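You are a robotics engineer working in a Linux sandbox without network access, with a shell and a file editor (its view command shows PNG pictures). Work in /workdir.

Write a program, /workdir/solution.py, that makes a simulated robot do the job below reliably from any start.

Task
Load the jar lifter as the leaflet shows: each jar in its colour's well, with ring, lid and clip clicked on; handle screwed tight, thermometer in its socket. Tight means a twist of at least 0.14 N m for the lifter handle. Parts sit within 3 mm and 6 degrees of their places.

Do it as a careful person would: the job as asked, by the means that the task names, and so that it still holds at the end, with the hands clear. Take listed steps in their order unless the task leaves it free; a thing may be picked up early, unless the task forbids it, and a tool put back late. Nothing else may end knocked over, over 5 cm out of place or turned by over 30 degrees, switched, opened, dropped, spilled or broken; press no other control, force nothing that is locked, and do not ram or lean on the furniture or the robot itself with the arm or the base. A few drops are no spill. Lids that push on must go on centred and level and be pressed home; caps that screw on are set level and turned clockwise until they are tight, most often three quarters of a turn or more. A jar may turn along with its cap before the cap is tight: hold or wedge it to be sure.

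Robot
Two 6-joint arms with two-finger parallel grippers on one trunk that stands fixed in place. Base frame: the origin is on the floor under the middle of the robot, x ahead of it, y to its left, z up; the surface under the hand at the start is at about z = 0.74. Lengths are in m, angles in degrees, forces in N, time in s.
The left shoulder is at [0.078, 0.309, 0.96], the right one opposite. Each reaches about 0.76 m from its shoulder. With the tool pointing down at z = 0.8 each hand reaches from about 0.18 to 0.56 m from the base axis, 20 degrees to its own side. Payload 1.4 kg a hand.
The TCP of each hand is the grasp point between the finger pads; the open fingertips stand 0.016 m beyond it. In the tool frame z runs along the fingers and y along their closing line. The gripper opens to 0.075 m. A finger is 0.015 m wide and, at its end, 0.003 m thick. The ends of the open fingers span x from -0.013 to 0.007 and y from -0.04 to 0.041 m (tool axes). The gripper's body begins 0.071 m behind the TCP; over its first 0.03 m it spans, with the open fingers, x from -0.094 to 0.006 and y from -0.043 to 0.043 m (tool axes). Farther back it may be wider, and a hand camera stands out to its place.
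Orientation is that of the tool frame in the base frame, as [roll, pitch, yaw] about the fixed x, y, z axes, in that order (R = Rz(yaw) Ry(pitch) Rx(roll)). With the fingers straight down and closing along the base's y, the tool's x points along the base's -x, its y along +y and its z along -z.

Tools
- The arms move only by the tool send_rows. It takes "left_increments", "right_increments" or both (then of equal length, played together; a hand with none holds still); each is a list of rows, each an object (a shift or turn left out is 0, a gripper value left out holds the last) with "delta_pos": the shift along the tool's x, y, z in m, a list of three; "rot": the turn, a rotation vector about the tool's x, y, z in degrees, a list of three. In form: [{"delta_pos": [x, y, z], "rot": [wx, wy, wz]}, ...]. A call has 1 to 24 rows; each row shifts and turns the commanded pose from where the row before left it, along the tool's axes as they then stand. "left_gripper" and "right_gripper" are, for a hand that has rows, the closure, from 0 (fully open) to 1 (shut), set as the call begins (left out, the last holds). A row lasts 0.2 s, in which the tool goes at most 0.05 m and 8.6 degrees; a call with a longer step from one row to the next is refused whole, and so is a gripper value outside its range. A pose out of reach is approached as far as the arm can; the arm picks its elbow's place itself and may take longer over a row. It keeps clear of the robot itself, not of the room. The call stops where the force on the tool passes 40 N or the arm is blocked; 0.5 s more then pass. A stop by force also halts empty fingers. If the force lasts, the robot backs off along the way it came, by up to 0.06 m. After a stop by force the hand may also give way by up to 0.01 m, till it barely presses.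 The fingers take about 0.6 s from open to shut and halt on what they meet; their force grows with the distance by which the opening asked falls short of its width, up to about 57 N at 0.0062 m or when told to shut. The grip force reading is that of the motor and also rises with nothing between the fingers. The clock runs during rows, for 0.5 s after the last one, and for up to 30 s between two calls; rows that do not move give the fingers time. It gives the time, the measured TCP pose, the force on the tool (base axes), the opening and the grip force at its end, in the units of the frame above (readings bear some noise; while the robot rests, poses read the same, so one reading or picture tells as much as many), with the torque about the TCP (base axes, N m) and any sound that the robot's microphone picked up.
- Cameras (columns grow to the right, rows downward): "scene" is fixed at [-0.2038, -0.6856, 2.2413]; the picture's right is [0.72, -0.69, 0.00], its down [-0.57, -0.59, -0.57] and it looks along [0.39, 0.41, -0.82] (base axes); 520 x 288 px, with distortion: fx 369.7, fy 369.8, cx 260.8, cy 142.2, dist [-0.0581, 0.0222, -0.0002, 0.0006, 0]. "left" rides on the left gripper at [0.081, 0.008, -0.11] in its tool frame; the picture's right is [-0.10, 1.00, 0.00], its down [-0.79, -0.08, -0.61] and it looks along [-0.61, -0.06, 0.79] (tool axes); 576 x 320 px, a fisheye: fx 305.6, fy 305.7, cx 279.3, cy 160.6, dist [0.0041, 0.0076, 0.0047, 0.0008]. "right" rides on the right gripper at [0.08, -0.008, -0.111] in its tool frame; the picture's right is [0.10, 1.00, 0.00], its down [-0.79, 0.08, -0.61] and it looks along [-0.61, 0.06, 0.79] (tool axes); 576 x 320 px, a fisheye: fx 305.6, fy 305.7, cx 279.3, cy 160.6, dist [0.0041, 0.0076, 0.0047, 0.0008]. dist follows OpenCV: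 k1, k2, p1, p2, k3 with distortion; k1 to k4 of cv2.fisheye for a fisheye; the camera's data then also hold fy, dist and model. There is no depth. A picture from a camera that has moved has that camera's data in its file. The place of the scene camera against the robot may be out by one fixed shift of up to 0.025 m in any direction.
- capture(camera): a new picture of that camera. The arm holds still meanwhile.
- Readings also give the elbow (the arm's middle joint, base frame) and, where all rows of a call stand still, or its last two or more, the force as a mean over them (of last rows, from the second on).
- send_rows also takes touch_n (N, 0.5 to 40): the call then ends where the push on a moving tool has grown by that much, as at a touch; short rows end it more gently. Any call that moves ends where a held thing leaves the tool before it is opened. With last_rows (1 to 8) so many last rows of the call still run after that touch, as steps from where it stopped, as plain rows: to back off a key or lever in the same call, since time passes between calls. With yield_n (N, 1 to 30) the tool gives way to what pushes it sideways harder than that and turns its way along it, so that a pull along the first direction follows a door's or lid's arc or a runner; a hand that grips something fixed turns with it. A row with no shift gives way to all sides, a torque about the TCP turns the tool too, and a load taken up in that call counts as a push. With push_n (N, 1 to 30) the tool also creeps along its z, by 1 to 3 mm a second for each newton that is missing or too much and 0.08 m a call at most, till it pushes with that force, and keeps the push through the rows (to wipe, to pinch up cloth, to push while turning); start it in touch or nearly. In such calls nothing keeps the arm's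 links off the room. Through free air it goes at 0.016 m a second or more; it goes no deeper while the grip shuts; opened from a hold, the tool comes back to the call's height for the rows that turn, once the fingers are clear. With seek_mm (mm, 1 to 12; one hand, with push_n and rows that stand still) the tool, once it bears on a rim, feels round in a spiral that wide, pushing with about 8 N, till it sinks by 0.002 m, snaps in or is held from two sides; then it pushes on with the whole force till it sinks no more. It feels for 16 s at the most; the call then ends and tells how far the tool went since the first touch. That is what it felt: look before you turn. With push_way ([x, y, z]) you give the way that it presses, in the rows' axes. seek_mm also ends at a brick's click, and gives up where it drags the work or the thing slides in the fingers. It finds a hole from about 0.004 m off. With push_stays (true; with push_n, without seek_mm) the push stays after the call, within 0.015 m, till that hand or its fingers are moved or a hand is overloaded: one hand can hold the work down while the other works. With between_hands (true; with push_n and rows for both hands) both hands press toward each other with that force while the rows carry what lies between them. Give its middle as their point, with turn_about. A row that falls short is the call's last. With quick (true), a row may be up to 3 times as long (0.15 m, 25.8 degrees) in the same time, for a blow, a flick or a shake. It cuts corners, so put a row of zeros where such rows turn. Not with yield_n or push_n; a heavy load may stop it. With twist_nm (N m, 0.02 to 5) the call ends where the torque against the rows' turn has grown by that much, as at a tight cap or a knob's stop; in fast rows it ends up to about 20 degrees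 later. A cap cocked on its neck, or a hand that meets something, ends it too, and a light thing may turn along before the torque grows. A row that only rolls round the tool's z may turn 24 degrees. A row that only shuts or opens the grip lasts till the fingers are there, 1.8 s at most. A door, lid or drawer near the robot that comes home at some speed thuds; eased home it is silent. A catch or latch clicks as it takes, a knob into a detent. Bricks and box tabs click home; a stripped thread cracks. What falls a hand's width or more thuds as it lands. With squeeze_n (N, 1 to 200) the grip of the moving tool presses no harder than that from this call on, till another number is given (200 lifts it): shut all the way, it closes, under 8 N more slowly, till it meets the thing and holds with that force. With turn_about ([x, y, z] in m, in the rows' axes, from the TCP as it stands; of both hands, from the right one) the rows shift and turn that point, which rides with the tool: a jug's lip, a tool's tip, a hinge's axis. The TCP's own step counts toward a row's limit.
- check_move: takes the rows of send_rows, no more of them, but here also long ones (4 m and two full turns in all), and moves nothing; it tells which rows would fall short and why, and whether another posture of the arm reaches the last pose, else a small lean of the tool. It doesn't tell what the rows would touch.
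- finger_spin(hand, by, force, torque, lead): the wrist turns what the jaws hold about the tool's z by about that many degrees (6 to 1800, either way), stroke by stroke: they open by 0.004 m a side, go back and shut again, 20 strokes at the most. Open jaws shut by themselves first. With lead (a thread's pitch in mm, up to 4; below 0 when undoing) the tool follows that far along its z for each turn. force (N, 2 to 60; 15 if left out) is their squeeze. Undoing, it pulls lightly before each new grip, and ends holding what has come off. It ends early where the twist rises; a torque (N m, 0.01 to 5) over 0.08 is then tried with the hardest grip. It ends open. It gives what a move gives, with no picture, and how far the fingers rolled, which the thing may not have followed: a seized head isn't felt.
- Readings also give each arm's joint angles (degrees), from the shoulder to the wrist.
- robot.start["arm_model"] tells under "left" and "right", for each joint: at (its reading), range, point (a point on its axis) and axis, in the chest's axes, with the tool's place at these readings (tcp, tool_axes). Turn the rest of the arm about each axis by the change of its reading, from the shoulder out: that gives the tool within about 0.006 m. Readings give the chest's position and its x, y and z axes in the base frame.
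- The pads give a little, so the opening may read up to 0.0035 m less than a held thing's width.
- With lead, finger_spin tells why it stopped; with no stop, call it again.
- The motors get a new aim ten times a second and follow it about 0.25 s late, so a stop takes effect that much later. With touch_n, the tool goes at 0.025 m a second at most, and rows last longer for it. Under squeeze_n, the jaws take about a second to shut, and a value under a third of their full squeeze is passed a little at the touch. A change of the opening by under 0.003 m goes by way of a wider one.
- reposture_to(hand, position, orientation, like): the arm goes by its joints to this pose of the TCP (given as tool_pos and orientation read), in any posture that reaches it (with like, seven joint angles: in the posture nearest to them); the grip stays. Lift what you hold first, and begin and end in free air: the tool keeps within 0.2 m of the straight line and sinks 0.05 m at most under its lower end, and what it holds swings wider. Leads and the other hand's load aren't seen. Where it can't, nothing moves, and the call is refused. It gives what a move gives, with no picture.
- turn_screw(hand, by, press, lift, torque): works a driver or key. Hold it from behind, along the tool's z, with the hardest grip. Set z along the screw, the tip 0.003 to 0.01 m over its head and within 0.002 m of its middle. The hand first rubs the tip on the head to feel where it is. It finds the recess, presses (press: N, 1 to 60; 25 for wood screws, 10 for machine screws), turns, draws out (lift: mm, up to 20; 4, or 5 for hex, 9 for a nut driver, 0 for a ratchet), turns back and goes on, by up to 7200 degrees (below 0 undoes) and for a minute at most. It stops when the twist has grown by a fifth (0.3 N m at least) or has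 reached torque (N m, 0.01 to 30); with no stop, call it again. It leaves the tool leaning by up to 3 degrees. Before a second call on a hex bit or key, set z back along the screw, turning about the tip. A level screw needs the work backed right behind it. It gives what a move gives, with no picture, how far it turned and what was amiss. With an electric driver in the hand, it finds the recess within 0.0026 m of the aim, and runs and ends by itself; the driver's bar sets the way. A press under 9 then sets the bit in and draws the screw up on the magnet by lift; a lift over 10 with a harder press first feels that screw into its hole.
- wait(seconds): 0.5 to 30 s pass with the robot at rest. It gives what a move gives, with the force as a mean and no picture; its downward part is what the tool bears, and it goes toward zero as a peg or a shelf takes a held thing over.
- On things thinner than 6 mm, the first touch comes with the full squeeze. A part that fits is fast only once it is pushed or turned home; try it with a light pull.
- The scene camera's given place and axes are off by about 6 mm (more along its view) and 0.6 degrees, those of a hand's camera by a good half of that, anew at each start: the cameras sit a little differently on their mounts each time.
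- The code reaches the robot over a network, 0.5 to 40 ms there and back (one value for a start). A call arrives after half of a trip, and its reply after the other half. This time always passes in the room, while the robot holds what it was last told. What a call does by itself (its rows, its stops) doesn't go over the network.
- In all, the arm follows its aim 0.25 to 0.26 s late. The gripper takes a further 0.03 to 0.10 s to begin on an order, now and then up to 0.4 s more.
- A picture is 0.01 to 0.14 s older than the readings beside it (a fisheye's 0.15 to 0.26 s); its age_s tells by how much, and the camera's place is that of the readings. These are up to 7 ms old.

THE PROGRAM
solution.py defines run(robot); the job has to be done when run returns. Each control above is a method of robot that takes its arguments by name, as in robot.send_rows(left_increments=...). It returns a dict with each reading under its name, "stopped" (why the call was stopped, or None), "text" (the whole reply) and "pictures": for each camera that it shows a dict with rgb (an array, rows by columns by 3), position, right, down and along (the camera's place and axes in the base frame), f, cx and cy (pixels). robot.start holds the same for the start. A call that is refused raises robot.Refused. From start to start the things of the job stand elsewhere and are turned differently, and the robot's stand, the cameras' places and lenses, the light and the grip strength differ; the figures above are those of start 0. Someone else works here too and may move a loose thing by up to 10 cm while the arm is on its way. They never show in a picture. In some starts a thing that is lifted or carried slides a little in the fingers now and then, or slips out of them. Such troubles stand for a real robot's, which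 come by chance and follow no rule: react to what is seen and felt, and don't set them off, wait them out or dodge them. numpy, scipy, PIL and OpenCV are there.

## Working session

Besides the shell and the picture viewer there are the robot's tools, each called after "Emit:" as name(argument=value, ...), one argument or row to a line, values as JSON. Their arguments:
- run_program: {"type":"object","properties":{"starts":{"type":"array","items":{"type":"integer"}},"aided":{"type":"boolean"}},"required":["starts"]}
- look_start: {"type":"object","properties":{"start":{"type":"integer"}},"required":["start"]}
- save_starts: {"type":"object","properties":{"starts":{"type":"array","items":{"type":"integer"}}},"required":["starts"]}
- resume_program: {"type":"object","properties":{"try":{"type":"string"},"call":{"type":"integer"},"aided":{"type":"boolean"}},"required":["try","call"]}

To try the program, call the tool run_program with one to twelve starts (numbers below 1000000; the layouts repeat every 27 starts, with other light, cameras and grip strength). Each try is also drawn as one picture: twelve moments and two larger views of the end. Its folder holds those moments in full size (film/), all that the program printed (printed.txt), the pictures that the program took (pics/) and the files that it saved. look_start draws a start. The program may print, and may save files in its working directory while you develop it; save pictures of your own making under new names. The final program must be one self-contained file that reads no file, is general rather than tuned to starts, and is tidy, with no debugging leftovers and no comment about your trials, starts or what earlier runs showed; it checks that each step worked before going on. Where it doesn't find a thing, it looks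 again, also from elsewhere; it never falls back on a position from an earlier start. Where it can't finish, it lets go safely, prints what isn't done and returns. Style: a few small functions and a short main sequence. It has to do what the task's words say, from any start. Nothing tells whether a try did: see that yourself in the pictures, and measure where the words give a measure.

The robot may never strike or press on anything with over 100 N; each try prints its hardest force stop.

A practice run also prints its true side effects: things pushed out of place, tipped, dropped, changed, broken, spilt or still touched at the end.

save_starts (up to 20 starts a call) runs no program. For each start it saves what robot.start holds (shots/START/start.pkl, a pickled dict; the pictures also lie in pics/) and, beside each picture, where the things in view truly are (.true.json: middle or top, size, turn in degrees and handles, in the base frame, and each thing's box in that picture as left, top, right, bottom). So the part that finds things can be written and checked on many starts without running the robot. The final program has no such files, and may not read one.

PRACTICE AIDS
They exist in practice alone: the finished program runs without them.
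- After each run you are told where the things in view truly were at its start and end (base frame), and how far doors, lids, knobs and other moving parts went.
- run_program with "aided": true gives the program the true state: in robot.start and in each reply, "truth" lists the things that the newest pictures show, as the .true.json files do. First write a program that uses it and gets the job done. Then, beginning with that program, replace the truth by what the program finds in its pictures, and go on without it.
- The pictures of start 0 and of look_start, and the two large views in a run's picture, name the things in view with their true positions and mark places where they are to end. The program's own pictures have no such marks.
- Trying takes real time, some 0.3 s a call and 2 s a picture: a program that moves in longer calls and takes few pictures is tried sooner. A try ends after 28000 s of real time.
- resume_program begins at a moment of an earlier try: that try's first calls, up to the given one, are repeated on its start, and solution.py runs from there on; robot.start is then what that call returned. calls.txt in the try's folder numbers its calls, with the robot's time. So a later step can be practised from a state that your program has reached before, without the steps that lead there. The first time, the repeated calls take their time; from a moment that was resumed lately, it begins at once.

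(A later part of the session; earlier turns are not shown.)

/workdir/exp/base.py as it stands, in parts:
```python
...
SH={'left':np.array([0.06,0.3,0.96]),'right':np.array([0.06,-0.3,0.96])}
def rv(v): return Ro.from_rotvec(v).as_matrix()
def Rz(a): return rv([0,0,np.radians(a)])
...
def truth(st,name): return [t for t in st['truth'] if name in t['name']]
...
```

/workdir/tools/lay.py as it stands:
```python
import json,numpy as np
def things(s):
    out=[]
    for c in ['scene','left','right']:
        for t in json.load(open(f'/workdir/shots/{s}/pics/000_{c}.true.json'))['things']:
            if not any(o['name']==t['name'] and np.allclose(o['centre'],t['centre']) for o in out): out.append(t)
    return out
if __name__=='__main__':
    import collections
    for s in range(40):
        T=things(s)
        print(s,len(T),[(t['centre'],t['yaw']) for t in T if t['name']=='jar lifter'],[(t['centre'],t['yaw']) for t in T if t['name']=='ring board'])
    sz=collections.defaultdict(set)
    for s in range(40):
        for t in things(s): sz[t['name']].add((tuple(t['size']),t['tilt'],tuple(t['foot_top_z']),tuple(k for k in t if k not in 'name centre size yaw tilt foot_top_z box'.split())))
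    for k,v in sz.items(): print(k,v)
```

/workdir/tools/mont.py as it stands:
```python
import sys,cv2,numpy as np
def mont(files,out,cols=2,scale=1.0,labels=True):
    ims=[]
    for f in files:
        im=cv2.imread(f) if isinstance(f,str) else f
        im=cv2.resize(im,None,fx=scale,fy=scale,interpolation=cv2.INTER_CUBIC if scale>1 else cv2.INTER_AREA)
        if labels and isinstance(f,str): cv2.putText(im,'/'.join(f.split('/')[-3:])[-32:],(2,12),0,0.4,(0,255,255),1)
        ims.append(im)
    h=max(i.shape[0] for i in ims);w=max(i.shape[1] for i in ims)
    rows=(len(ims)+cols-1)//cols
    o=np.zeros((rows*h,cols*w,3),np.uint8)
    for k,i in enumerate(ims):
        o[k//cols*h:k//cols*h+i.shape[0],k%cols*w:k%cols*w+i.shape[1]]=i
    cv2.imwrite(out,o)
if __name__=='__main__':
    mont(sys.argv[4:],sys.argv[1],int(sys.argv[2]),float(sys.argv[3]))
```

Emit:
run_program(
  starts=[2,5,14,22],
  aided=true,
)

```text
start 2: the program ran to its end; ended at 93 s after 78 calls; force stops 0; side effects: none; picture: runs/006_start2/film.png
truly, at the start (base frame, m): jar lifter middle [0.453, 0.019, 0.761], turned -88.0 degrees; bottled plum jar middle [0.342, 0.225, 0.781], turned 174.0 degrees; rubber ring middle [0.458, -0.142, 0.762], turned -91.0 degrees; bottling lid middle [0.571, -0.442, 0.747], turned -5.0 degrees; bottled apricot jar middle [0.635, 0.275, 0.781], turned -125.0 degrees; rubber ring middle [0.456, -0.228, 0.762], turned -91.0 degrees; bottling lid middle [0.612, -0.365, 0.747], turned -93.0 degrees; bottled gooseberry jar middle [0.463, 0.285, 0.781], turned -17.0 degrees; rubber ring middle [0.454, -0.314, 0.762], turned -91.0 degrees; bottling lid middle [0.541, -0.262, 0.747], turned 87.0 degrees; bottling thermometer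 middle [0.65, -0.059, 0.752], turned -149.0 degrees; spring clip middle [0.339, -0.175, 0.759], turned 78.0 degrees; spring clip middle [0.45, 0.19, 0.759], turned 107.0 degrees; spring clip middle [0.622, 0.143, 0.759], turned -8.0 degrees; lifter handle middle [0.7, -0.271, 0.752], turned -179.0 degrees; ring board middle [0.456, -0.228, 0.752], turned -91.0 degrees
truly, at the end (base frame, m): jar lifter middle [0.453, 0.019, 0.761], turned -88.0 degrees; bottled plum jar middle [0.342, 0.225, 0.781], turned 174.0 degrees; rubber ring middle [0.458, -0.142, 0.762], turned -91.0 degrees; bottling lid middle [0.571, -0.442, 0.747], turned -5.0 degrees; bottled apricot jar middle [0.635, 0.275, 0.781], turned -125.0 degrees; rubber ring middle [0.456, -0.228, 0.762], turned -91.0 degrees; bottling lid middle [0.612, -0.365, 0.747], turned -93.0 degrees; bottled gooseberry jar middle [0.463, 0.285, 0.781], turned -17.0 degrees; rubber ring middle [0.454, -0.314, 0.762], turned -91.0 degrees; bottling lid middle [0.541, -0.262, 0.747], turned 87.0 degrees; bottling thermometer middle [0.65, -0.059, 0.752], turned -149.0 degrees; spring clip middle [0.339, -0.175, 0.759], turned 78.0 degrees; spring clip middle [0.45, 0.19, 0.759], turned 107.0 degrees; spring clip middle [0.622, 0.143, 0.759], turned -8.0 degrees; lifter handle middle [0.7, -0.271, 0.752], turned -179.0 degrees
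 t45.0 l [0.2    0.4996 1.0018] err [ 0.  -0.4  1.8] [ 0.2 -0.2  0.1] F [0.7, -0.1, 0.0] T [0.02, -0.02, 0.0] op 0.075 0.1  
 t92.8 r [ 0.1981 -0.4972  0.9993] err [-1.9  2.8 -0.7] [-0.3  0.2 -0.3] F [0.5, -0.1, -0.5] T [0.01, 0.04, -0.04] op 0.0749 0.0

start 5: the program ran to its end; ended at 102 s after 78 calls; force stops 0; side effects: none; picture: runs/006_start5/film.png
truly, at the start (base frame, m): jar lifter middle [0.392, 0.064, 0.761], turned -96.0 degrees; bottled plum jar middle [0.633, 0.412, 0.781], turned -59.0 degrees; rubber ring middle [0.489, -0.125, 0.762], turned -88.0 degrees; bottling lid middle [0.603, -0.115, 0.747], turned 164.0 degrees; bottled apricot jar middle [0.611, -0.008, 0.781], turned -71.0 degrees; rubber ring middle [0.493, -0.211, 0.762], turned -88.0 degrees; bottling lid middle [0.57, 0.146, 0.747], turned -59.0 degrees; bottled gooseberry jar middle [0.489, 0.373, 0.781], turned 90.0 degrees; rubber ring middle [0.497, -0.297, 0.762], turned -88.0 degrees; bottling lid middle [0.529, -0.398, 0.747], turned 121.0 degrees; bottling thermometer middle [0.381, -0.168, 0.752], turned -27.0 degrees; spring clip middle [0.446, 0.242, 0.759], turned 22.0 degrees; spring clip middle [0.686, 0.149, 0.759], turned 140.0 degrees; spring clip middle [0.539, 0.251, 0.759], turned -114.0 degrees; lifter handle middle [0.777, -0.047, 0.752], turned -122.0 degrees; ring board middle [0.493, -0.211, 0.752], turned -88.0 degrees
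truly, at the end (base frame, m): jar lifter middle [0.392, 0.064, 0.761], turned -96.0 degrees; bottled plum jar middle [0.633, 0.412, 0.781], turned -59.0 degrees; rubber ring middle [0.489, -0.125, 0.762], turned -88.0 degrees; bottling lid middle [0.603, -0.115, 0.747], turned 164.0 degrees; bottled apricot jar middle [0.611, -0.008, 0.781], turned -71.0 degrees; rubber ring middle [0.493, -0.211, 0.762], turned -88.0 degrees; bottling lid middle [0.57, 0.146, 0.747], turned -59.0 degrees; bottled gooseberry jar middle [0.489, 0.373, 0.781], turned 90.0 degrees; rubber ring middle [0.497, -0.297, 0.762], turned -88.0 degrees; bottling lid middle [0.529, -0.398, 0.747], turned 121.0 degrees; bottling thermometer middle [0.381, -0.168, 0.752], turned -27.0 degrees; spring clip middle [0.446, 0.242, 0.759], turned 22.0 degrees; spring clip middle [0.686, 0.149, 0.759], turned 140.0 degrees; spring clip middle [0.539, 0.251, 0.759], turned -114.0 degrees; lifter handle middle [0.777, -0.047, 0.752], turned -122.0 degrees
 t49.3 l [0.2021 0.4986 0.999 ] err [ 2.1 -1.4 -1. ] [ 0.4 -0.1 -0.5] F [-0.7, -0.8, 0.4] T [0.0, 0.0, -0.03] op 0.0751 0.0  
 t101.9 r [ 0.2002 -0.4974  1.0015] err [0.2 2.6 1.5] [-0.2 -0.1 -0.2] F [-0.4, 1.7, -1.8] T [-0.05, -0.02, 0.03] op 0.0751 0.0

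start 14: the program ran to its end; ended at 94 s after 78 calls; force stops 0; side effects: none; picture: runs/006_start14/film.png
truly, at the start (base frame, m): jar lifter middle [0.446, 0.011, 0.761], turned -92.0 degrees; bottled plum jar middle [0.595, 0.316, 0.781], turned -178.0 degrees; rubber ring middle [0.435, -0.169, 0.762], turned -90.0 degrees; bottling lid middle [0.719, -0.304, 0.747], turned -32.0 degrees; bottled apricot jar middle [0.303, 0.251, 0.781], turned -95.0 degrees; rubber ring middle [0.435, -0.255, 0.762], turned -90.0 degrees; bottling lid middle [0.275, -0.081, 0.747], turned 61.0 degrees; bottled gooseberry jar middle [0.623, 0.211, 0.781], turned -29.0 degrees; rubber ring middle [0.435, -0.341, 0.762], turned -90.0 degrees; bottling lid middle [0.57, -0.362, 0.747], turned -63.0 degrees; bottling thermometer middle [0.537, -0.169, 0.752], turned 0.0 degrees; spring clip middle [0.676, -0.083, 0.759], turned 33.0 degrees; spring clip middle [0.43, 0.189, 0.759], turned 0.0 degrees; spring clip middle [0.494, 0.436, 0.759], turned -180.0 degrees; lifter handle middle [0.669, 0.008, 0.758], turned -116.0 degrees; ring board middle [0.435, -0.255, 0.752], turned -90.0 degrees
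truly, at the end (base frame, m): jar lifter middle [0.446, 0.011, 0.761], turned -92.0 degrees; bottled plum jar middle [0.595, 0.316, 0.781], turned -178.0 degrees; rubber ring middle [0.435, -0.169, 0.762], turned -90.0 degrees; bottling lid middle [0.719, -0.304, 0.747], turned -32.0 degrees; bottled apricot jar middle [0.303, 0.251, 0.781], turned -95.0 degrees; rubber ring middle [0.435, -0.255, 0.762], turned -90.0 degrees; bottling lid middle [0.275, -0.081, 0.747], turned 61.0 degrees; bottled gooseberry jar middle [0.623, 0.211, 0.781], turned -29.0 degrees; rubber ring middle [0.435, -0.341, 0.762], turned -90.0 degrees; bottling lid middle [0.57, -0.362, 0.747], turned -63.0 degrees; bottling thermometer middle [0.537, -0.169, 0.752], turned 0.0 degrees; spring clip middle [0.676, -0.083, 0.759], turned 33.0 degrees; spring clip middle [0.43, 0.189, 0.759], turned 0.0 degrees; spring clip middle [0.494, 0.436, 0.759], turned -180.0 degrees; lifter handle middle [0.669, 0.008, 0.758], turned -116.0 degrees; ring board middle [0.435, -0.255, 0.752], turned -90.0 degrees
 t45.9 l [0.1975 0.5011 0.9996] err [-2.5  1.1 -0.4] [0.3 0.  0.3] F [-0.7, -1.4, -1.7] T [0.01, 0.0, 0.0] op 0.075 0.0  
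 t93.6 r [ 0.2    -0.499   0.9999] err [ 0.   1.  -0.1] [-0.1  0.3  0.4] F [0.1, 0.8, 0.0] T [-0.03, -0.01, 0.01] op 0.0747 0.1

start 22: the program ran to its end; ended at 93 s after 78 calls; force stops 0; side effects: none; picture: runs/006_start22/film.png
truly, at the start (base frame, m): jar lifter middle [0.455, 0.012, 0.761], turned -1.0 degrees; bottled plum jar middle [0.305, 0.336, 0.781], turned -176.0 degrees; rubber ring middle [0.331, -0.19, 0.762], turned -72.0 degrees; bottling lid middle [0.503, -0.202, 0.747], turned -22.0 degrees; bottled apricot jar middle [0.493, 0.32, 0.781], turned 119.0 degrees; rubber ring middle [0.357, -0.272, 0.762], turned -72.0 degrees; bottling lid middle [0.653, -0.029, 0.747], turned -175.0 degrees; bottled gooseberry jar middle [0.655, 0.072, 0.781], turned -8.0 degrees; rubber ring middle [0.384, -0.354, 0.762], turned -72.0 degrees; bottling lid middle [0.559, -0.338, 0.747], turned 29.0 degrees; bottling thermometer middle [0.767, -0.22, 0.752], turned -11.0 degrees; spring clip middle [0.43, 0.455, 0.759], turned -106.0 degrees; spring clip middle [0.646, 0.21, 0.759], turned 127.0 degrees; spring clip middle [0.57, 0.396, 0.759], turned 163.0 degrees; lifter handle middle [0.559, -0.127, 0.752], turned -76.0 degrees; ring board middle [0.357, -0.272, 0.752], turned -72.0 degrees
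truly, at the end (base frame, m): jar lifter middle [0.455, 0.012, 0.761], turned -1.0 degrees; bottled plum jar middle [0.305, 0.336, 0.781], turned -176.0 degrees; rubber ring middle [0.331, -0.19, 0.762], turned -72.0 degrees; bottling lid middle [0.503, -0.202, 0.747], turned -22.0 degrees; bottled apricot jar middle [0.493, 0.32, 0.781], turned 119.0 degrees; rubber ring middle [0.357, -0.272, 0.762], turned -72.0 degrees; bottling lid middle [0.653, -0.029, 0.747], turned -175.0 degrees; bottled gooseberry jar middle [0.655, 0.072, 0.781], turned -8.0 degrees; rubber ring middle [0.384, -0.354, 0.762], turned -72.0 degrees; bottling lid middle [0.559, -0.338, 0.747], turned 29.0 degrees; bottling thermometer middle [0.767, -0.22, 0.752], turned -11.0 degrees; spring clip middle [0.43, 0.455, 0.759], turned -106.0 degrees; spring clip middle [0.646, 0.21, 0.759], turned 127.0 degrees; spring clip middle [0.57, 0.396, 0.759], turned 163.0 degrees; lifter handle middle [0.559, -0.127, 0.752], turned -76.0 degrees; ring board middle [0.357, -0.272, 0.752], turned -72.0 degrees
 t45.4 l [0.2006 0.4994 1.0015] err [ 0.6 -0.6  1.5] [ 0.3  0.1 -0.3] F [-0.3, 0.1, -0.4] T [-0.03, 0.0, 0.01] op 0.075 0.1  
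 t93.3 r [ 0.199  -0.4986  0.9981] err [-1.   1.4 -1.9] [-0.2  0.3 -0.1] F [-0.7, 1.2, -1.8] T [0.0, -0.04, -0.02] op 0.075 0.0
```

```bash
cd /workdir; ls runs; R=$(ls -d runs/* | tail -1);  python3 -c "
import sys,glob; sys.path.insert(0,'tools')
from mont import mont
import cv2,numpy as np
F=sorted(glob.glob('$R/pics/*.png'))[3:]
ims=[cv2.imread(i)[::-1,::-1] for i in F[:6]+F[18:24]]
mont(ims,'view/a.png',3,1.1)
"
```

```text
002_start1
004_start0
005_start0
006_start14
006_start2
006_start22
006_start5
```

View /workdir/view/a.png

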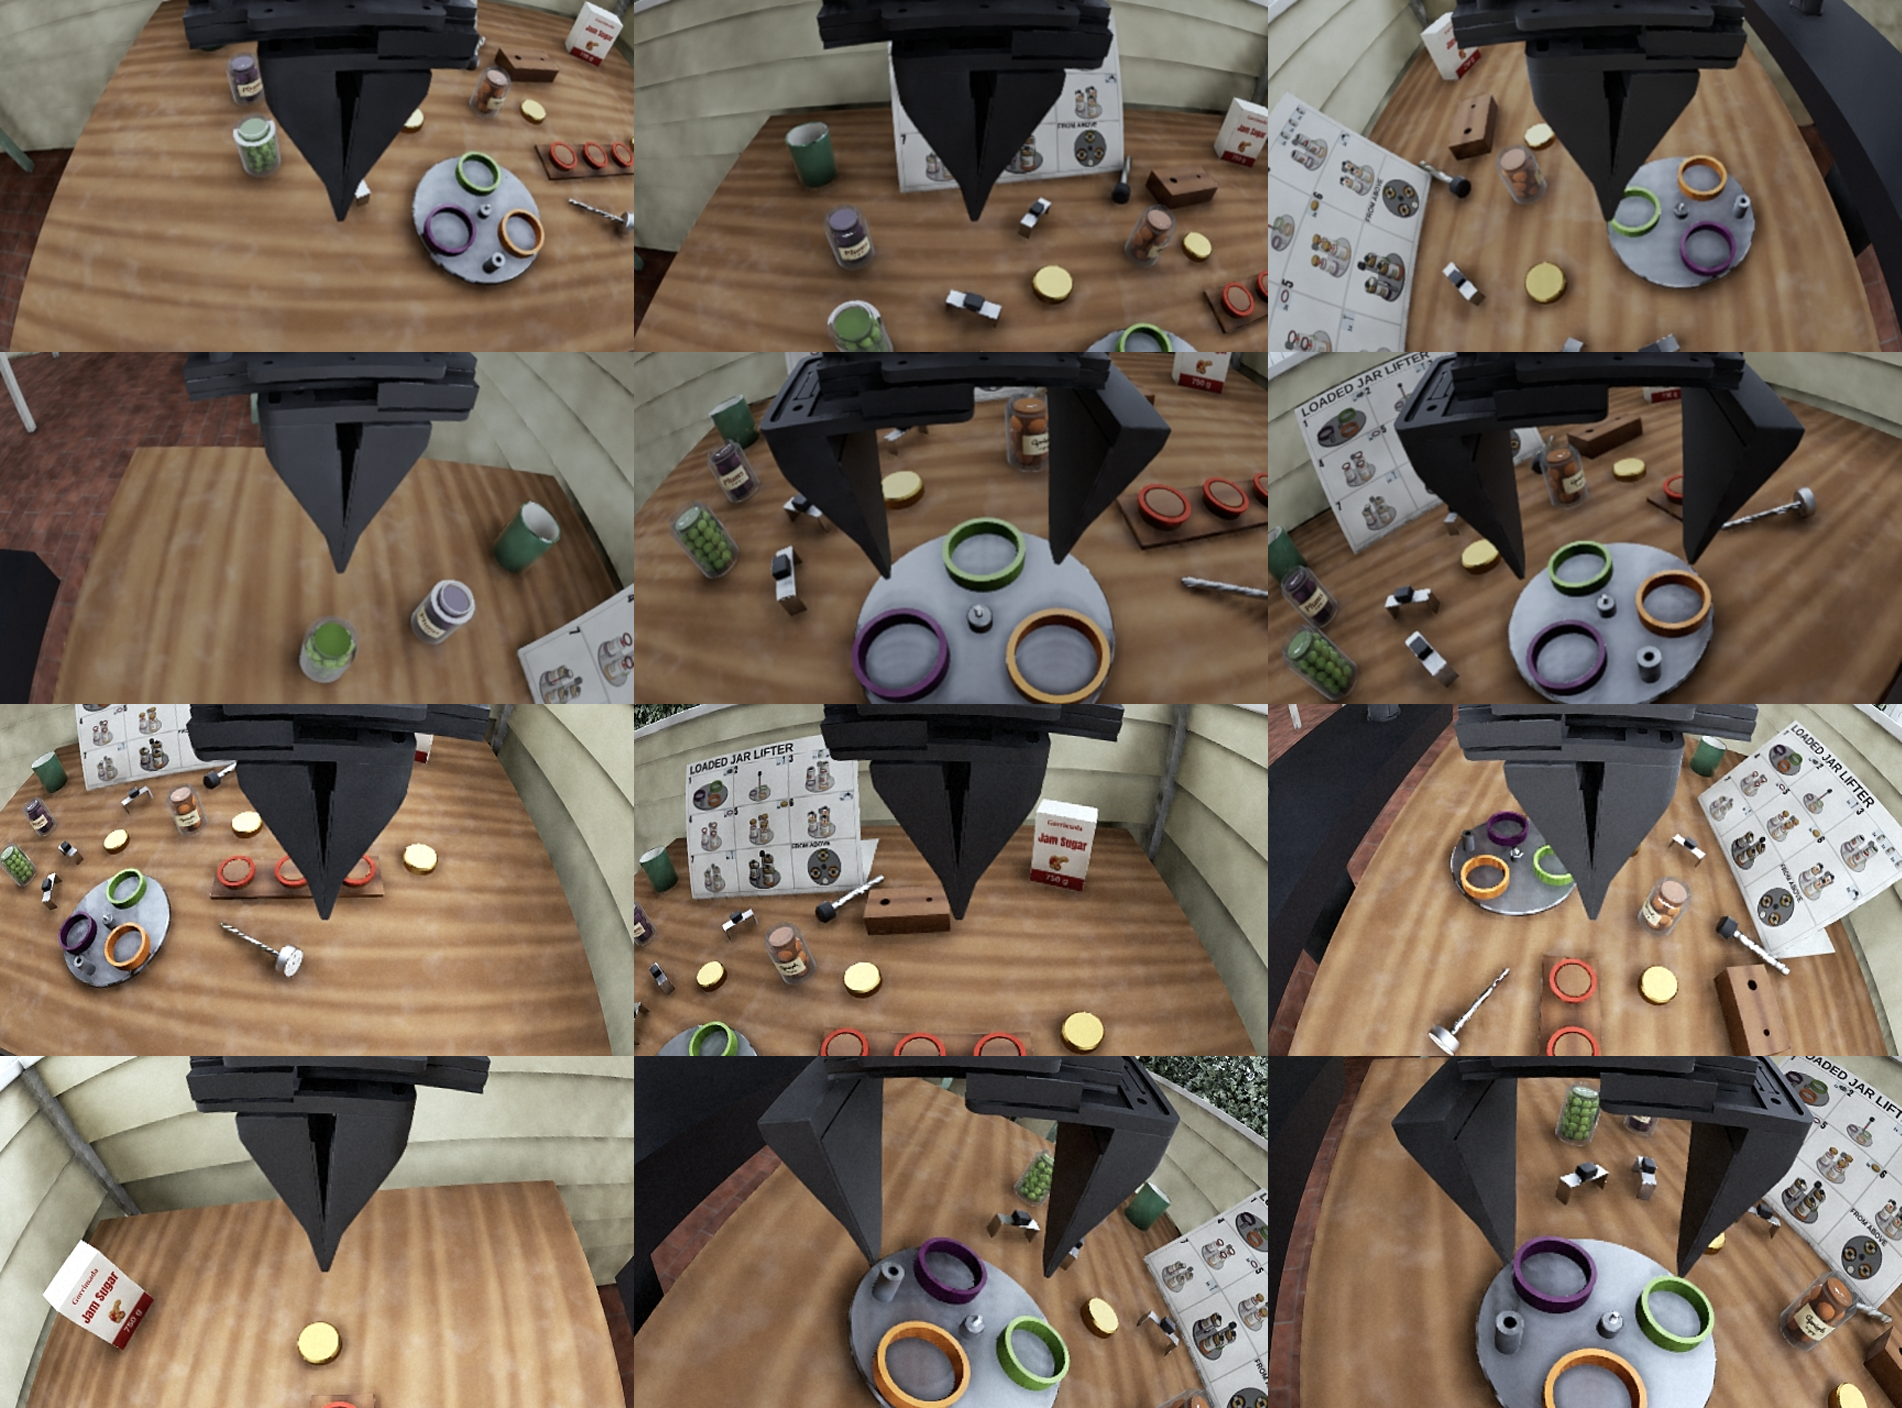

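```bash
cd /workdir
cat > tools/vis.py <<'E'
import sys,pickle,glob,numpy as np,cv2
sys.path.insert(0,'/workdir/exp');sys.path.insert(0,'/workdir/tools')
from base import *
from mont import mont
from scipy.ndimage import map_coordinates
from scipy.optimize import least_squares
def proj(c,Pc):
    r=np.hypot(Pc[...,0],Pc[...,1])+1e-12;t=np.arctan2(r,Pc[...,2]);k=c['dist'];t2=t*t
    d=t*(1+t2*(k[0]+t2*(k[1]+t2*(k[2]+t2*k[3]))))/r
    return np.stack([c['cx']+c['f']*d*Pc[...,0],c['cy']+c['fy']*d*Pc[...,1]],-1)
def rays(c,uv):
    uv=np.asarray(uv,float);x=(uv[...,0]-c['cx'])/c['f'];y=(uv[...,1]-c['cy'])/c['fy'];d=np.hypot(x,y)+1e-12;t=d.copy();k=c['dist']
    for _ in range(5): t2=t*t;t=d/(1+t2*(k[0]+t2*(k[1]+t2*(k[2]+t2*k[3]))))
    return np.stack([x/d*np.sin(t),y/d*np.sin(t),np.cos(t)],-1)
def load(f):
    d=pickle.load(open(f,'rb'));c=d['pictures'][d['cam']];R=np.stack([c['right'],c['down'],c['along']],1);u,_,v=np.linalg.svd(R);c['R']=u@v;d['c']=c;d['file']=f;return d
E
cat > tools/lif.py <<'E'
from vis import *
G0=dict(d=0.06,ro=0.035,ri=0.03,top=0.024,t=0.008,R=0.1,sd=0.07,sr=0.01,sh=0.042,si=0.005)
ANG=[90,-30,210]
def contour(G,eye):
    # returns list of (group, fn spec)
    out=[];a=np.linspace(0,2*np.pi,48,endpoint=False);u=np.stack([np.cos(a),np.sin(a),0*a],1)
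    for k,w in enumerate(ANG):
        e=np.array([np.cos(np.radians(w)),np.sin(np.radians(w)),0]);c=e*G['d']
        for r,z,side in (('ro','top',0),('ri','top',0),('ro','t',1),('ri','t',-1)):
            v=eye-(c+u*G[r]);s=(v*u).sum(1)/np.linalg.norm(v,axis=1)
            for ui,si in zip(u,s):
                if side==0 or si*side>0.3: out.append((e,'d',ui,r,z))
    a=np.linspace(0,2*np.pi,96,endpoint=False)
    for ui in np.stack([np.cos(a),np.sin(a),0*a],1):
        v=eye-ui*0.1
        if v@ui<0: out.append((0*ui,'d',ui,'R','t'))
    for ui in u[::4]: out.append((np.array([0,-1.,0]),'sd',ui,'sr','sh')); out.append((np.array([0,-1.,0]),'sd',ui,'si','sh'))
    K=list(G0);A=np.zeros((len(out),3,len(K)))
    for i,(e,d,ui,r,z) in enumerate(out): A[i,:,K.index(d)]+=e;A[i,:,K.index(r)]+=ui;A[i,2,K.index(z)]+=1
    return A,np.array([[-o[2][1],o[2][0],0] for o in out]),[o[3]+o[4] for o in out]
def masks(rgb):
    hsv=cv2.cvtColor(cv2.GaussianBlur(rgb,(0,0),1),cv2.COLOR_RGB2HSV).astype(int);H,S,V=hsv[...,0]*2,hsv[...,1],hsv[...,2]
    return [(H>70)&(H<110)&(S>110),(H>15)&(H<42)&(S>160),(H>270)&(H<330)&(S>70),(S<50)&(V>80)]
def coarse(c,R,p,G):
    M=[cv2.GaussianBlur(m.astype('f4'),(0,0),1.5) for m in masks(c['rgb'])];a=np.linspace(0,2*np.pi,32,endpoint=False);u=np.stack([np.cos(a),np.sin(a),0*a],1)
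    pts=[np.array([np.cos(np.radians(w))*G['d'],np.sin(np.radians(w))*G['d'],G['top']])+u*0.0325 for w in ANG]+[u*0.015]
    best=(-1,)
    g=np.radians(np.arange(-9,9.1,0.5))
    W=np.stack(np.meshgrid(g,g,g[::4]),-1).reshape(-1,3);RR=Ro.from_rotvec(W).as_matrix();sc=0
    for m,P in zip(M,pts):
        uv=proj(c,np.einsum('nj,kji->kni',(P-p)@R,RR));sc=sc+map_coordinates(m,[uv[...,1],uv[...,0]],order=0).mean(1)
    return R@RR[np.argmax(sc)]
def edges(c,img,R,p,P,T,L):
    uv=proj(c,(P-p)@R);t=proj(c,(P+T*1e-4-p)@R)-uv;n=np.stack([t[:,1],-t[:,0]],1);n/=np.linalg.norm(n,axis=1)[:,None]
    s=np.arange(-L-1,L+1.01,0.25);q=(uv[:,None]+n[:,None]*s[:,None]).astype('f4')
    pr=cv2.remap(img,q[...,0],q[...,1],cv2.INTER_CUBIC);g=np.linalg.norm(pr[:,4:]-pr[:,:-4],axis=2);s=s[2:-2]
    pk=(g[:,1:-1]>=g[:,2:])&(g[:,1:-1]>=g[:,:-2]);i=np.argmax(pk*g[:,1:-1]*np.exp(-0.5*(s[1:-1]/L*1.5)**2),1)+1;k=np.arange(len(P))
    a,b,d=g[k,i-1],g[k,i],g[k,i+1];off=s[i]+0.25*0.5*(a-d)/np.minimum(a-2*b+d,-1e-6)
    ok=pk.any(1)&(b>5)&(uv[:,0]>4)&(uv[:,0]<571)&(uv[:,1]>4)&(uv[:,1]<315)
    ok&=map_coordinates(c['fing'],[uv[:,1],uv[:,0]],order=0)==0
    return uv+n*off[:,None],n,ok
def fit(c,R,p,G):
    img=cv2.GaussianBlur(c['rgb'].astype('f4'),(0,0),0.6);g=np.array(list(G.values()))
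    for L in (3,3,3,2,2,2,1.5,1.5):
        A,T,nm=contour(G,p);P=A@g;e,n,ok=edges(c,img,R,p,P,T,L)
        f=lambda x:((proj(c,(P[ok]-p-x[:3])@R@rv(x[3:]))-e[ok])*n[ok]).sum(1)
        r=least_squares(f,np.zeros(6),loss='cauchy',f_scale=L/4,x_scale=0.01);p=p+r.x[:3];R=R@rv(r.x[3:])
    return R,p,(A[ok],e[ok],n[ok],np.array(nm)[ok]),r.fun
def fingermask(D,h):
    st=np.array([d['c']['rgb'].astype(int) for d in D if d['cam']==h]);m=np.percentile(st[...,0]-st[...,2],85,axis=0)<22
    return cv2.dilate(m.astype('u1'),np.ones((7,7),'u1'))
if __name__=='__main__':
    D=[load(f) for f in sorted(glob.glob('runs/006_*/snap*.pkl'))];D=[d for d in D if d['tag']=='lifter']
    FM={h:fingermask(D,h) for h in SH};G=dict(G0)
    for d in D:
        c=d['c'];c['fing']=FM[d['cam']];t=truth(d,'jar lifter')[0];d['Rl']=Rz(t['yaw']);d['pl']=np.array(t['centre'][:2]+[0.74])
        d['p']=d['Rl'].T@(c['position']-d['pl']);d['R']=coarse(c,d['Rl'].T@c['R'],d['p'],G)
    for it in range(5):
        H=np.zeros((len(G),len(G)));bb=np.zeros(len(G));g=np.array(list(G.values()))
        for d in D:
            d['R'],d['p'],d['ob'],r=fit(d['c'],d['R'],d['p'],G);d['med']=np.median(abs(r));d['r']=r;A,e,n,_=d['ob']
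            f=lambda x:((proj(d['c'],(A@(g+x[6:])-d['p']-x[:3])@d['R']@rv(x[3:6]))-e)*n).sum(1)
            N=6+len(G);J=np.stack([(f(np.eye(N)[i]*1e-6)-r)/1e-6 for i in range(N)],1);w=1/(1+(r/0.5)**2)
            M=J.T@(J*w[:,None]);v=J.T@(w*r);S=M[6:,:6]@np.linalg.inv(M[:6,:6]);H+=M[6:,6:]-S@M[:6,6:];bb+=v[6:]-S@v[:6]
        for k in ('R','sh'): i=list(G).index(k);H[i,i]+=1e16
        g=g-np.linalg.solve(H,bb);G=dict(zip(G,g));print({k:round(v*1000,2) for k,v in G.items()},np.percentile([d['med'] for d in D],[10,50,90,100]))
    ims=[]
    for d in D[::13]:
        im=cv2.resize(d['c']['rgb'][...,::-1],None,fx=3,fy=3,interpolation=cv2.INTER_CUBIC);uv=proj(d['c'],(d['ob'][0]@g-d['p'])@d['R'])
        for u in uv: cv2.circle(im,tuple(np.round(u*3+1).astype(int)),1,(0,0,255),-1)
        m=np.clip(uv.mean(0)*3,[320,240],[1728-320,960-240]).astype(int);ims.append(im[m[1]-240:m[1]+240,m[0]-320:m[0]+320][::-1,::-1])
    mont(ims,'view/a.png',3);pickle.dump(D,open('view/lif.pkl','wb'))
E
time python3 tools/lif.py
```

```text
{'d': np.float64(60.05), 'ro': np.float64(35.03), 'ri': np.float64(29.97), 'top': np.float64(24.03), 't': np.float64(8.02), 'R': np.float64(100.0), 'sd': np.float64(70.07), 'sr': np.float64(10.0), 'sh': np.float64(42.0), 'si': np.float64(4.97)} [0.3776 0.5193 0.6688 0.729 ]
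{'d': np.float64(60.11), 'ro': np.float64(35.04), 'ri': np.float64(29.92), 'top': np.float64(24.07), 't': np.float64(8.02), 'R': np.float64(100.0), 'sd': np.float64(70.12), 'sr': np.float64(10.0), 'sh': np.float64(42.0), 'si': np.float64(4.96)} [0.3282 0.4921 0.6126 0.746 ]
{'d': np.float64(60.17), 'ro': np.float64(35.05), 'ri': np.float64(29.88), 'top': np.float64(24.09), 't': np.float64(8.01), 'R': np.float64(100.0), 'sd': np.float64(70.18), 'sr': np.float64(9.97), 'sh': np.float64(42.0), 'si': np.float64(4.95)} [0.3266 0.4786 0.615  0.7137]
{'d': np.float64(60.26), 'ro': np.float64(35.05), 'ri': np.float64(29.84), 'top': np.float64(24.09), 't': np.float64(8.01), 'R': np.float64(100.0), 'sd': np.float64(70.22), 'sr': np.float64(9.96), 'sh': np.float64(42.0), 'si': np.float64(4.95)} [0.3162 0.4544 0.6346 0.7436]
{'d': np.float64(60.35), 'ro': np.float64(35.04), 'ri': np.float64(29.8), 'top': np.float64(24.05), 't': np.float64(7.96), 'R': np.float64(100.0), 'sd': np.float64(70.26), 'sr': np.float64(9.94), 'sh': np.float64(42.0), 'si': np.float64(4.94)} [0.3277 0.4508 0.6054 0.675 ]
real	1m22.342s
user	1m19.882s
sys	0m2.560s
```

View /workdir/view/a.png

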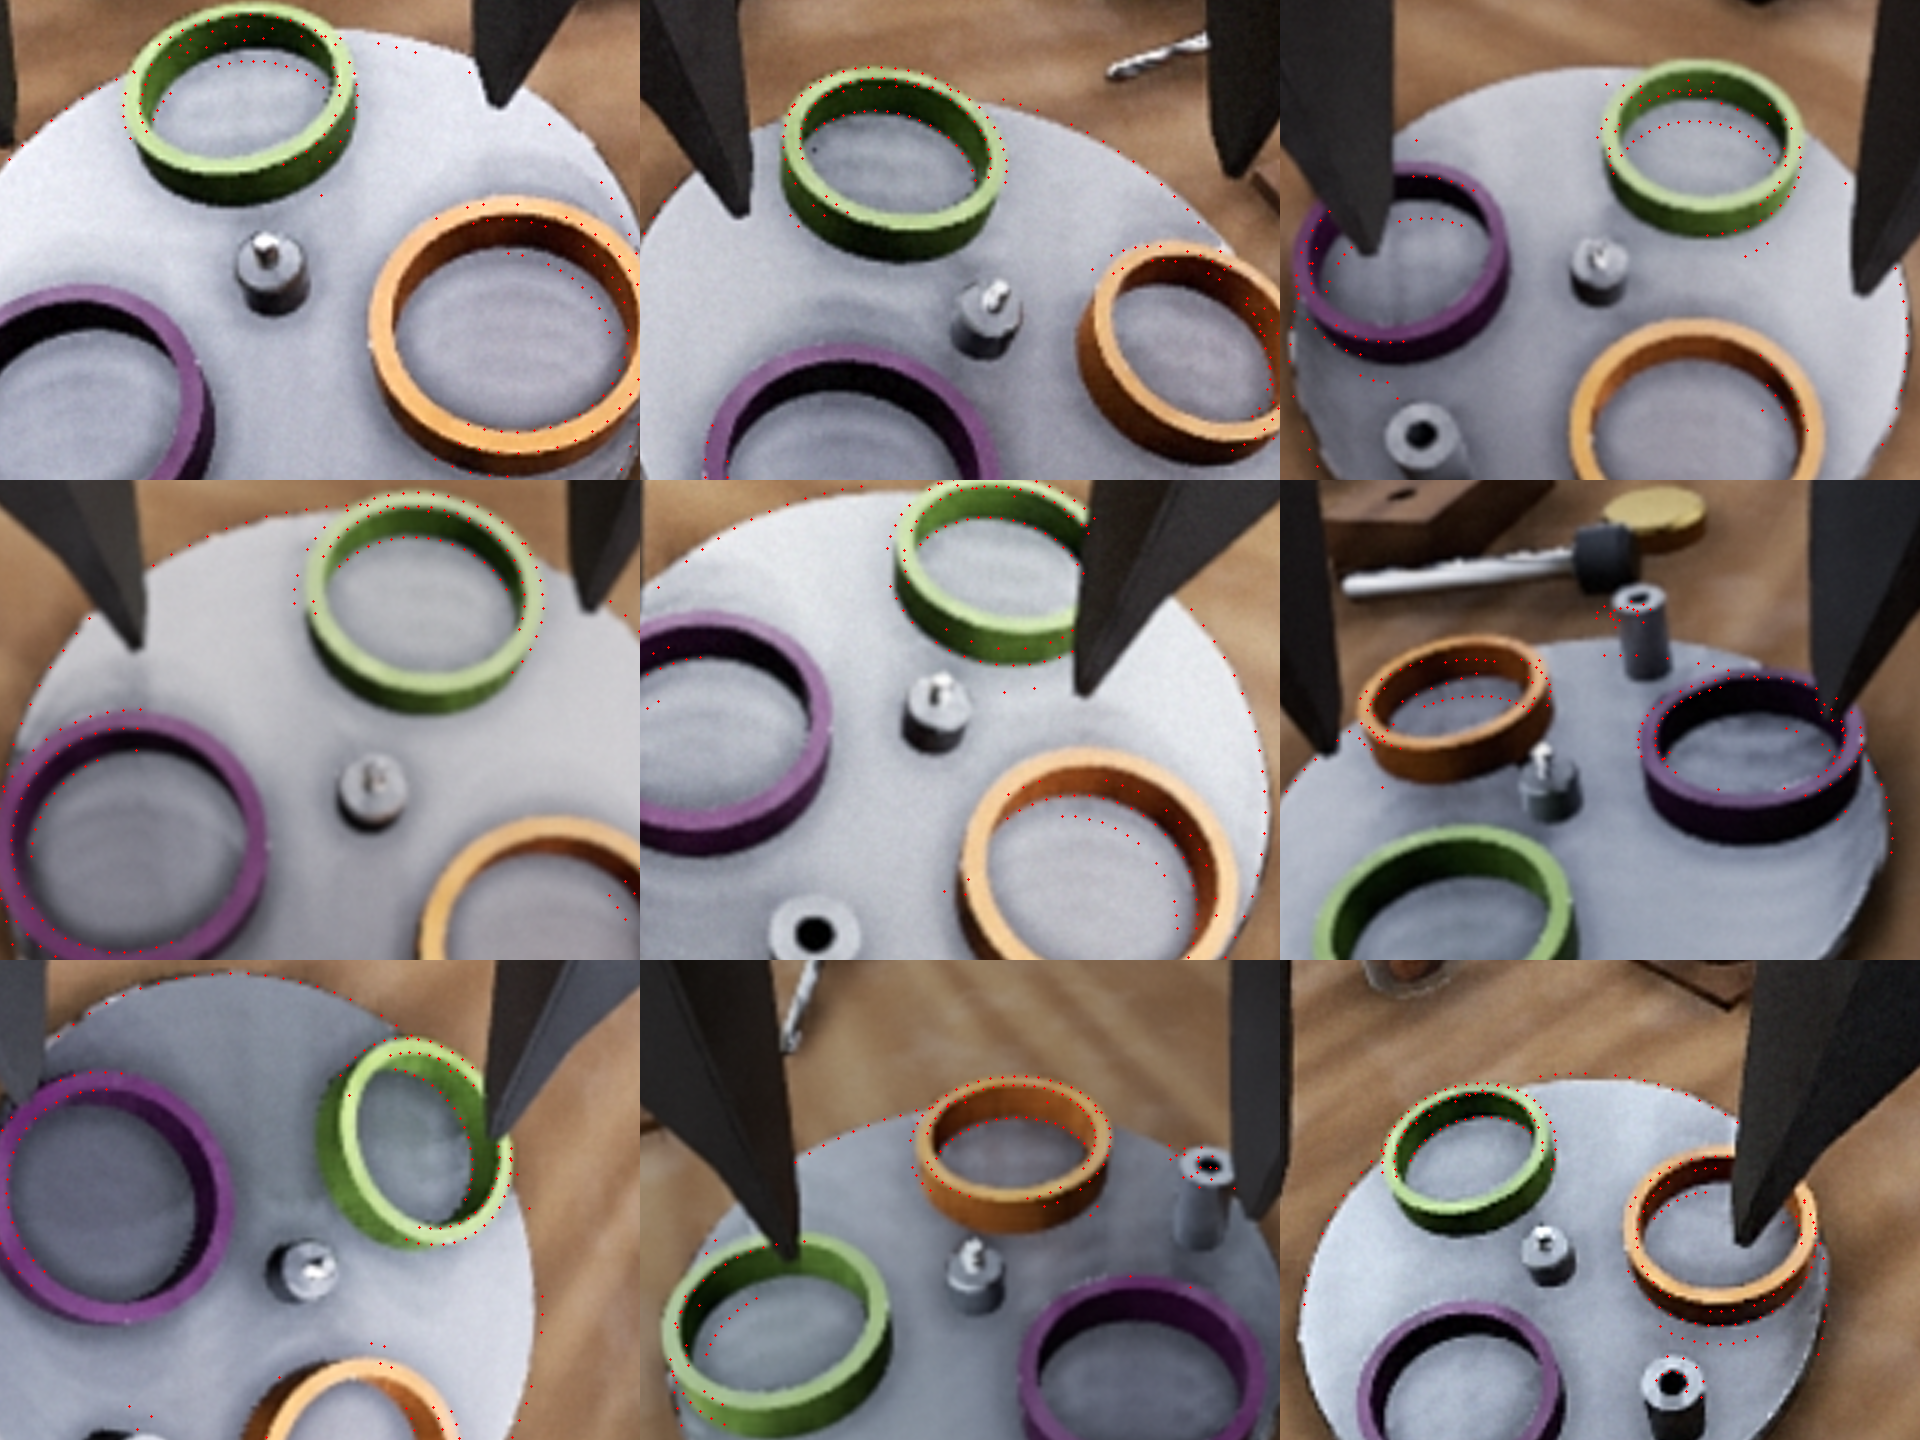

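```bash
cd /workdir; python3 - <<'E'
s=open('tools/lif.py').read()
s=s.replace("d=0.06,ro=0.035,ri=0.03,top=0.024,t=0.008","d=0.064,ro=0.035,ri=0.0295,top=0.022,t=0.006")
s=s.replace("if side==0 or si*side>0.3: out.append((e,'d',ui,r,z))","""if side==0 or si*side>0.3: out.append((e,'d',ui,r,z,(1 if r=='ro' else -1)*(side!=0 or (si<0)==(r=='ro'))))""")
s=s.replace("'R','t'))","'R','t',-1))").replace("'sr','sh'))","'sr','sh',0))").replace("'si','sh'))","'si','sh',0))").replace("(e,d,ui,r,z) in","(e,d,ui,r,z,_) in")
s=s.replace("[o[3]+o[4] for o in out]","np.array([o[5] for o in out])")
s=s.replace("def edges(c,img,R,p,P,T,L):","def edges(c,img,R,p,P,T,L,pol=None):")
s=s.replace("g=np.linalg.norm(pr[:,4:]-pr[:,:-4],axis=2);","g=np.linalg.norm(pr[:,4:]-pr[:,:-4],axis=2) if pol is None else (pr[:,4:]-pr[:,:-4])*pol[:,None];")
s=s.replace("def fit(c,R,p,G):","def fit(c,R,p,G,first):").replace("for L in (3,3,3,2,2,2,1.5,1.5):","sat=cv2.GaussianBlur(cv2.cvtColor(c['rgb'],cv2.COLOR_RGB2HSV)[...,1].astype('f4'),(0,0),1)\n    for L in (10,7,4) if first else (2.5,2):")
s=s.replace("e,n,ok=edges(c,img,R,p,P,T,L)","e,n,ok=edges(c,sat,R,p,P,T,L,nm) if first else edges(c,img,R,p,P,T,L)")
s=s.replace("fit(d['c'],d['R'],d['p'],G)","fit(d['c'],d['R'],d['p'],G,it<3)").replace("range(5):\n        H","range(12):\n        H").replace("w=1/(1+(r/0.5)**2)","w=1/(1+(r/1)**2)")
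s=s.replace("g=g-np.linalg.solve(H,bb)","g=g-np.linalg.solve(H+np.eye(len(G))*1e6,bb)")
open('tools/lif.py','w').write(s)
E
time python3 tools/lif.py | sed 's/np.float64//g'
```

```text
{'d': (63.81), 'ro': (34.79), 'ri': (29.49), 'top': (21.05), 't': (6.95), 'R': (100.0), 'sd': (70.0), 'sr': (10.0), 'sh': (42.0), 'si': (5.0)} [0.5076 0.8302 1.1224 1.4307]
{'d': (63.66), 'ro': (34.74), 'ri': (29.41), 'top': (20.11), 't': (7.89), 'R': (100.0), 'sd': (70.0), 'sr': (10.0), 'sh': (42.0), 'si': (5.0)} [0.394  0.8146 1.0969 1.4132]
{'d': (63.56), 'ro': (34.76), 'ri': (29.37), 'top': (19.3), 't': (8.7), 'R': (100.0), 'sd': (70.0), 'sr': (10.0), 'sh': (42.0), 'si': (5.0)} [0.3919 0.7102 1.0335 1.3504]
{'d': (63.6), 'ro': (34.82), 'ri': (29.5), 'top': (19.45), 't': (8.54), 'R': (100.0), 'sd': (70.21), 'sr': (9.88), 'sh': (42.0), 'si': (4.92)} [0.3702 0.5143 0.653  0.7913]
{'d': (63.62), 'ro': (34.86), 'ri': (29.6), 'top': (19.55), 't': (8.45), 'R': (100.0), 'sd': (70.33), 'sr': (9.79), 'sh': (42.0), 'si': (4.82)} [0.3533 0.4976 0.631  0.8492]
{'d': (63.62), 'ro': (34.88), 'ri': (29.66), 'top': (19.65), 't': (8.35), 'R': (100.0), 'sd': (70.4), 'sr': (9.72), 'sh': (42.0), 'si': (4.73)} [0.3484 0.5009 0.6619 0.8426]
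{'d': (63.61), 'ro': (34.89), 'ri': (29.7), 'top': (19.76), 't': (8.21), 'R': (100.0), 'sd': (70.48), 'sr': (9.65), 'sh': (42.0), 'si': (4.68)} [0.3427 0.5135 0.6562 0.8093]
{'d': (63.61), 'ro': (34.88), 'ri': (29.73), 'top': (19.87), 't': (8.04), 'R': (100.0), 'sd': (70.55), 'sr': (9.56), 'sh': (42.0), 'si': (4.64)} [0.3472 0.5236 0.664  0.8242]
{'d': (63.6), 'ro': (34.87), 'ri': (29.74), 'top': (20.07), 't': (7.87), 'R': (100.0), 'sd': (70.59), 'sr': (9.47), 'sh': (42.0), 'si': (4.62)} [0.3411 0.514  0.6941 0.79  ]
{'d': (63.57), 'ro': (34.84), 'ri': (29.73), 'top': (20.24), 't': (7.58), 'R': (100.0), 'sd': (70.6), 'sr': (9.41), 'sh': (42.0), 'si': (4.58)} [0.3391 0.5271 0.6948 0.8234]
{'d': (63.52), 'ro': (34.81), 'ri': (29.7), 'top': (20.47), 't': (7.19), 'R': (100.0), 'sd': (70.54), 'sr': (9.33), 'sh': (42.0), 'si': (4.56)} [0.3489 0.5514 0.7118 0.8842]
{'d': (63.45), 'ro': (34.76), 'ri': (29.62), 'top': (20.81), 't': (6.68), 'R': (100.0), 'sd': (70.42), 'sr': (9.24), 'sh': (42.0), 'si': (4.54)} [0.3298 0.5506 0.7461 0.8529]
real	1m1.283s
user	0m59.240s
sys	0m2.744s
```

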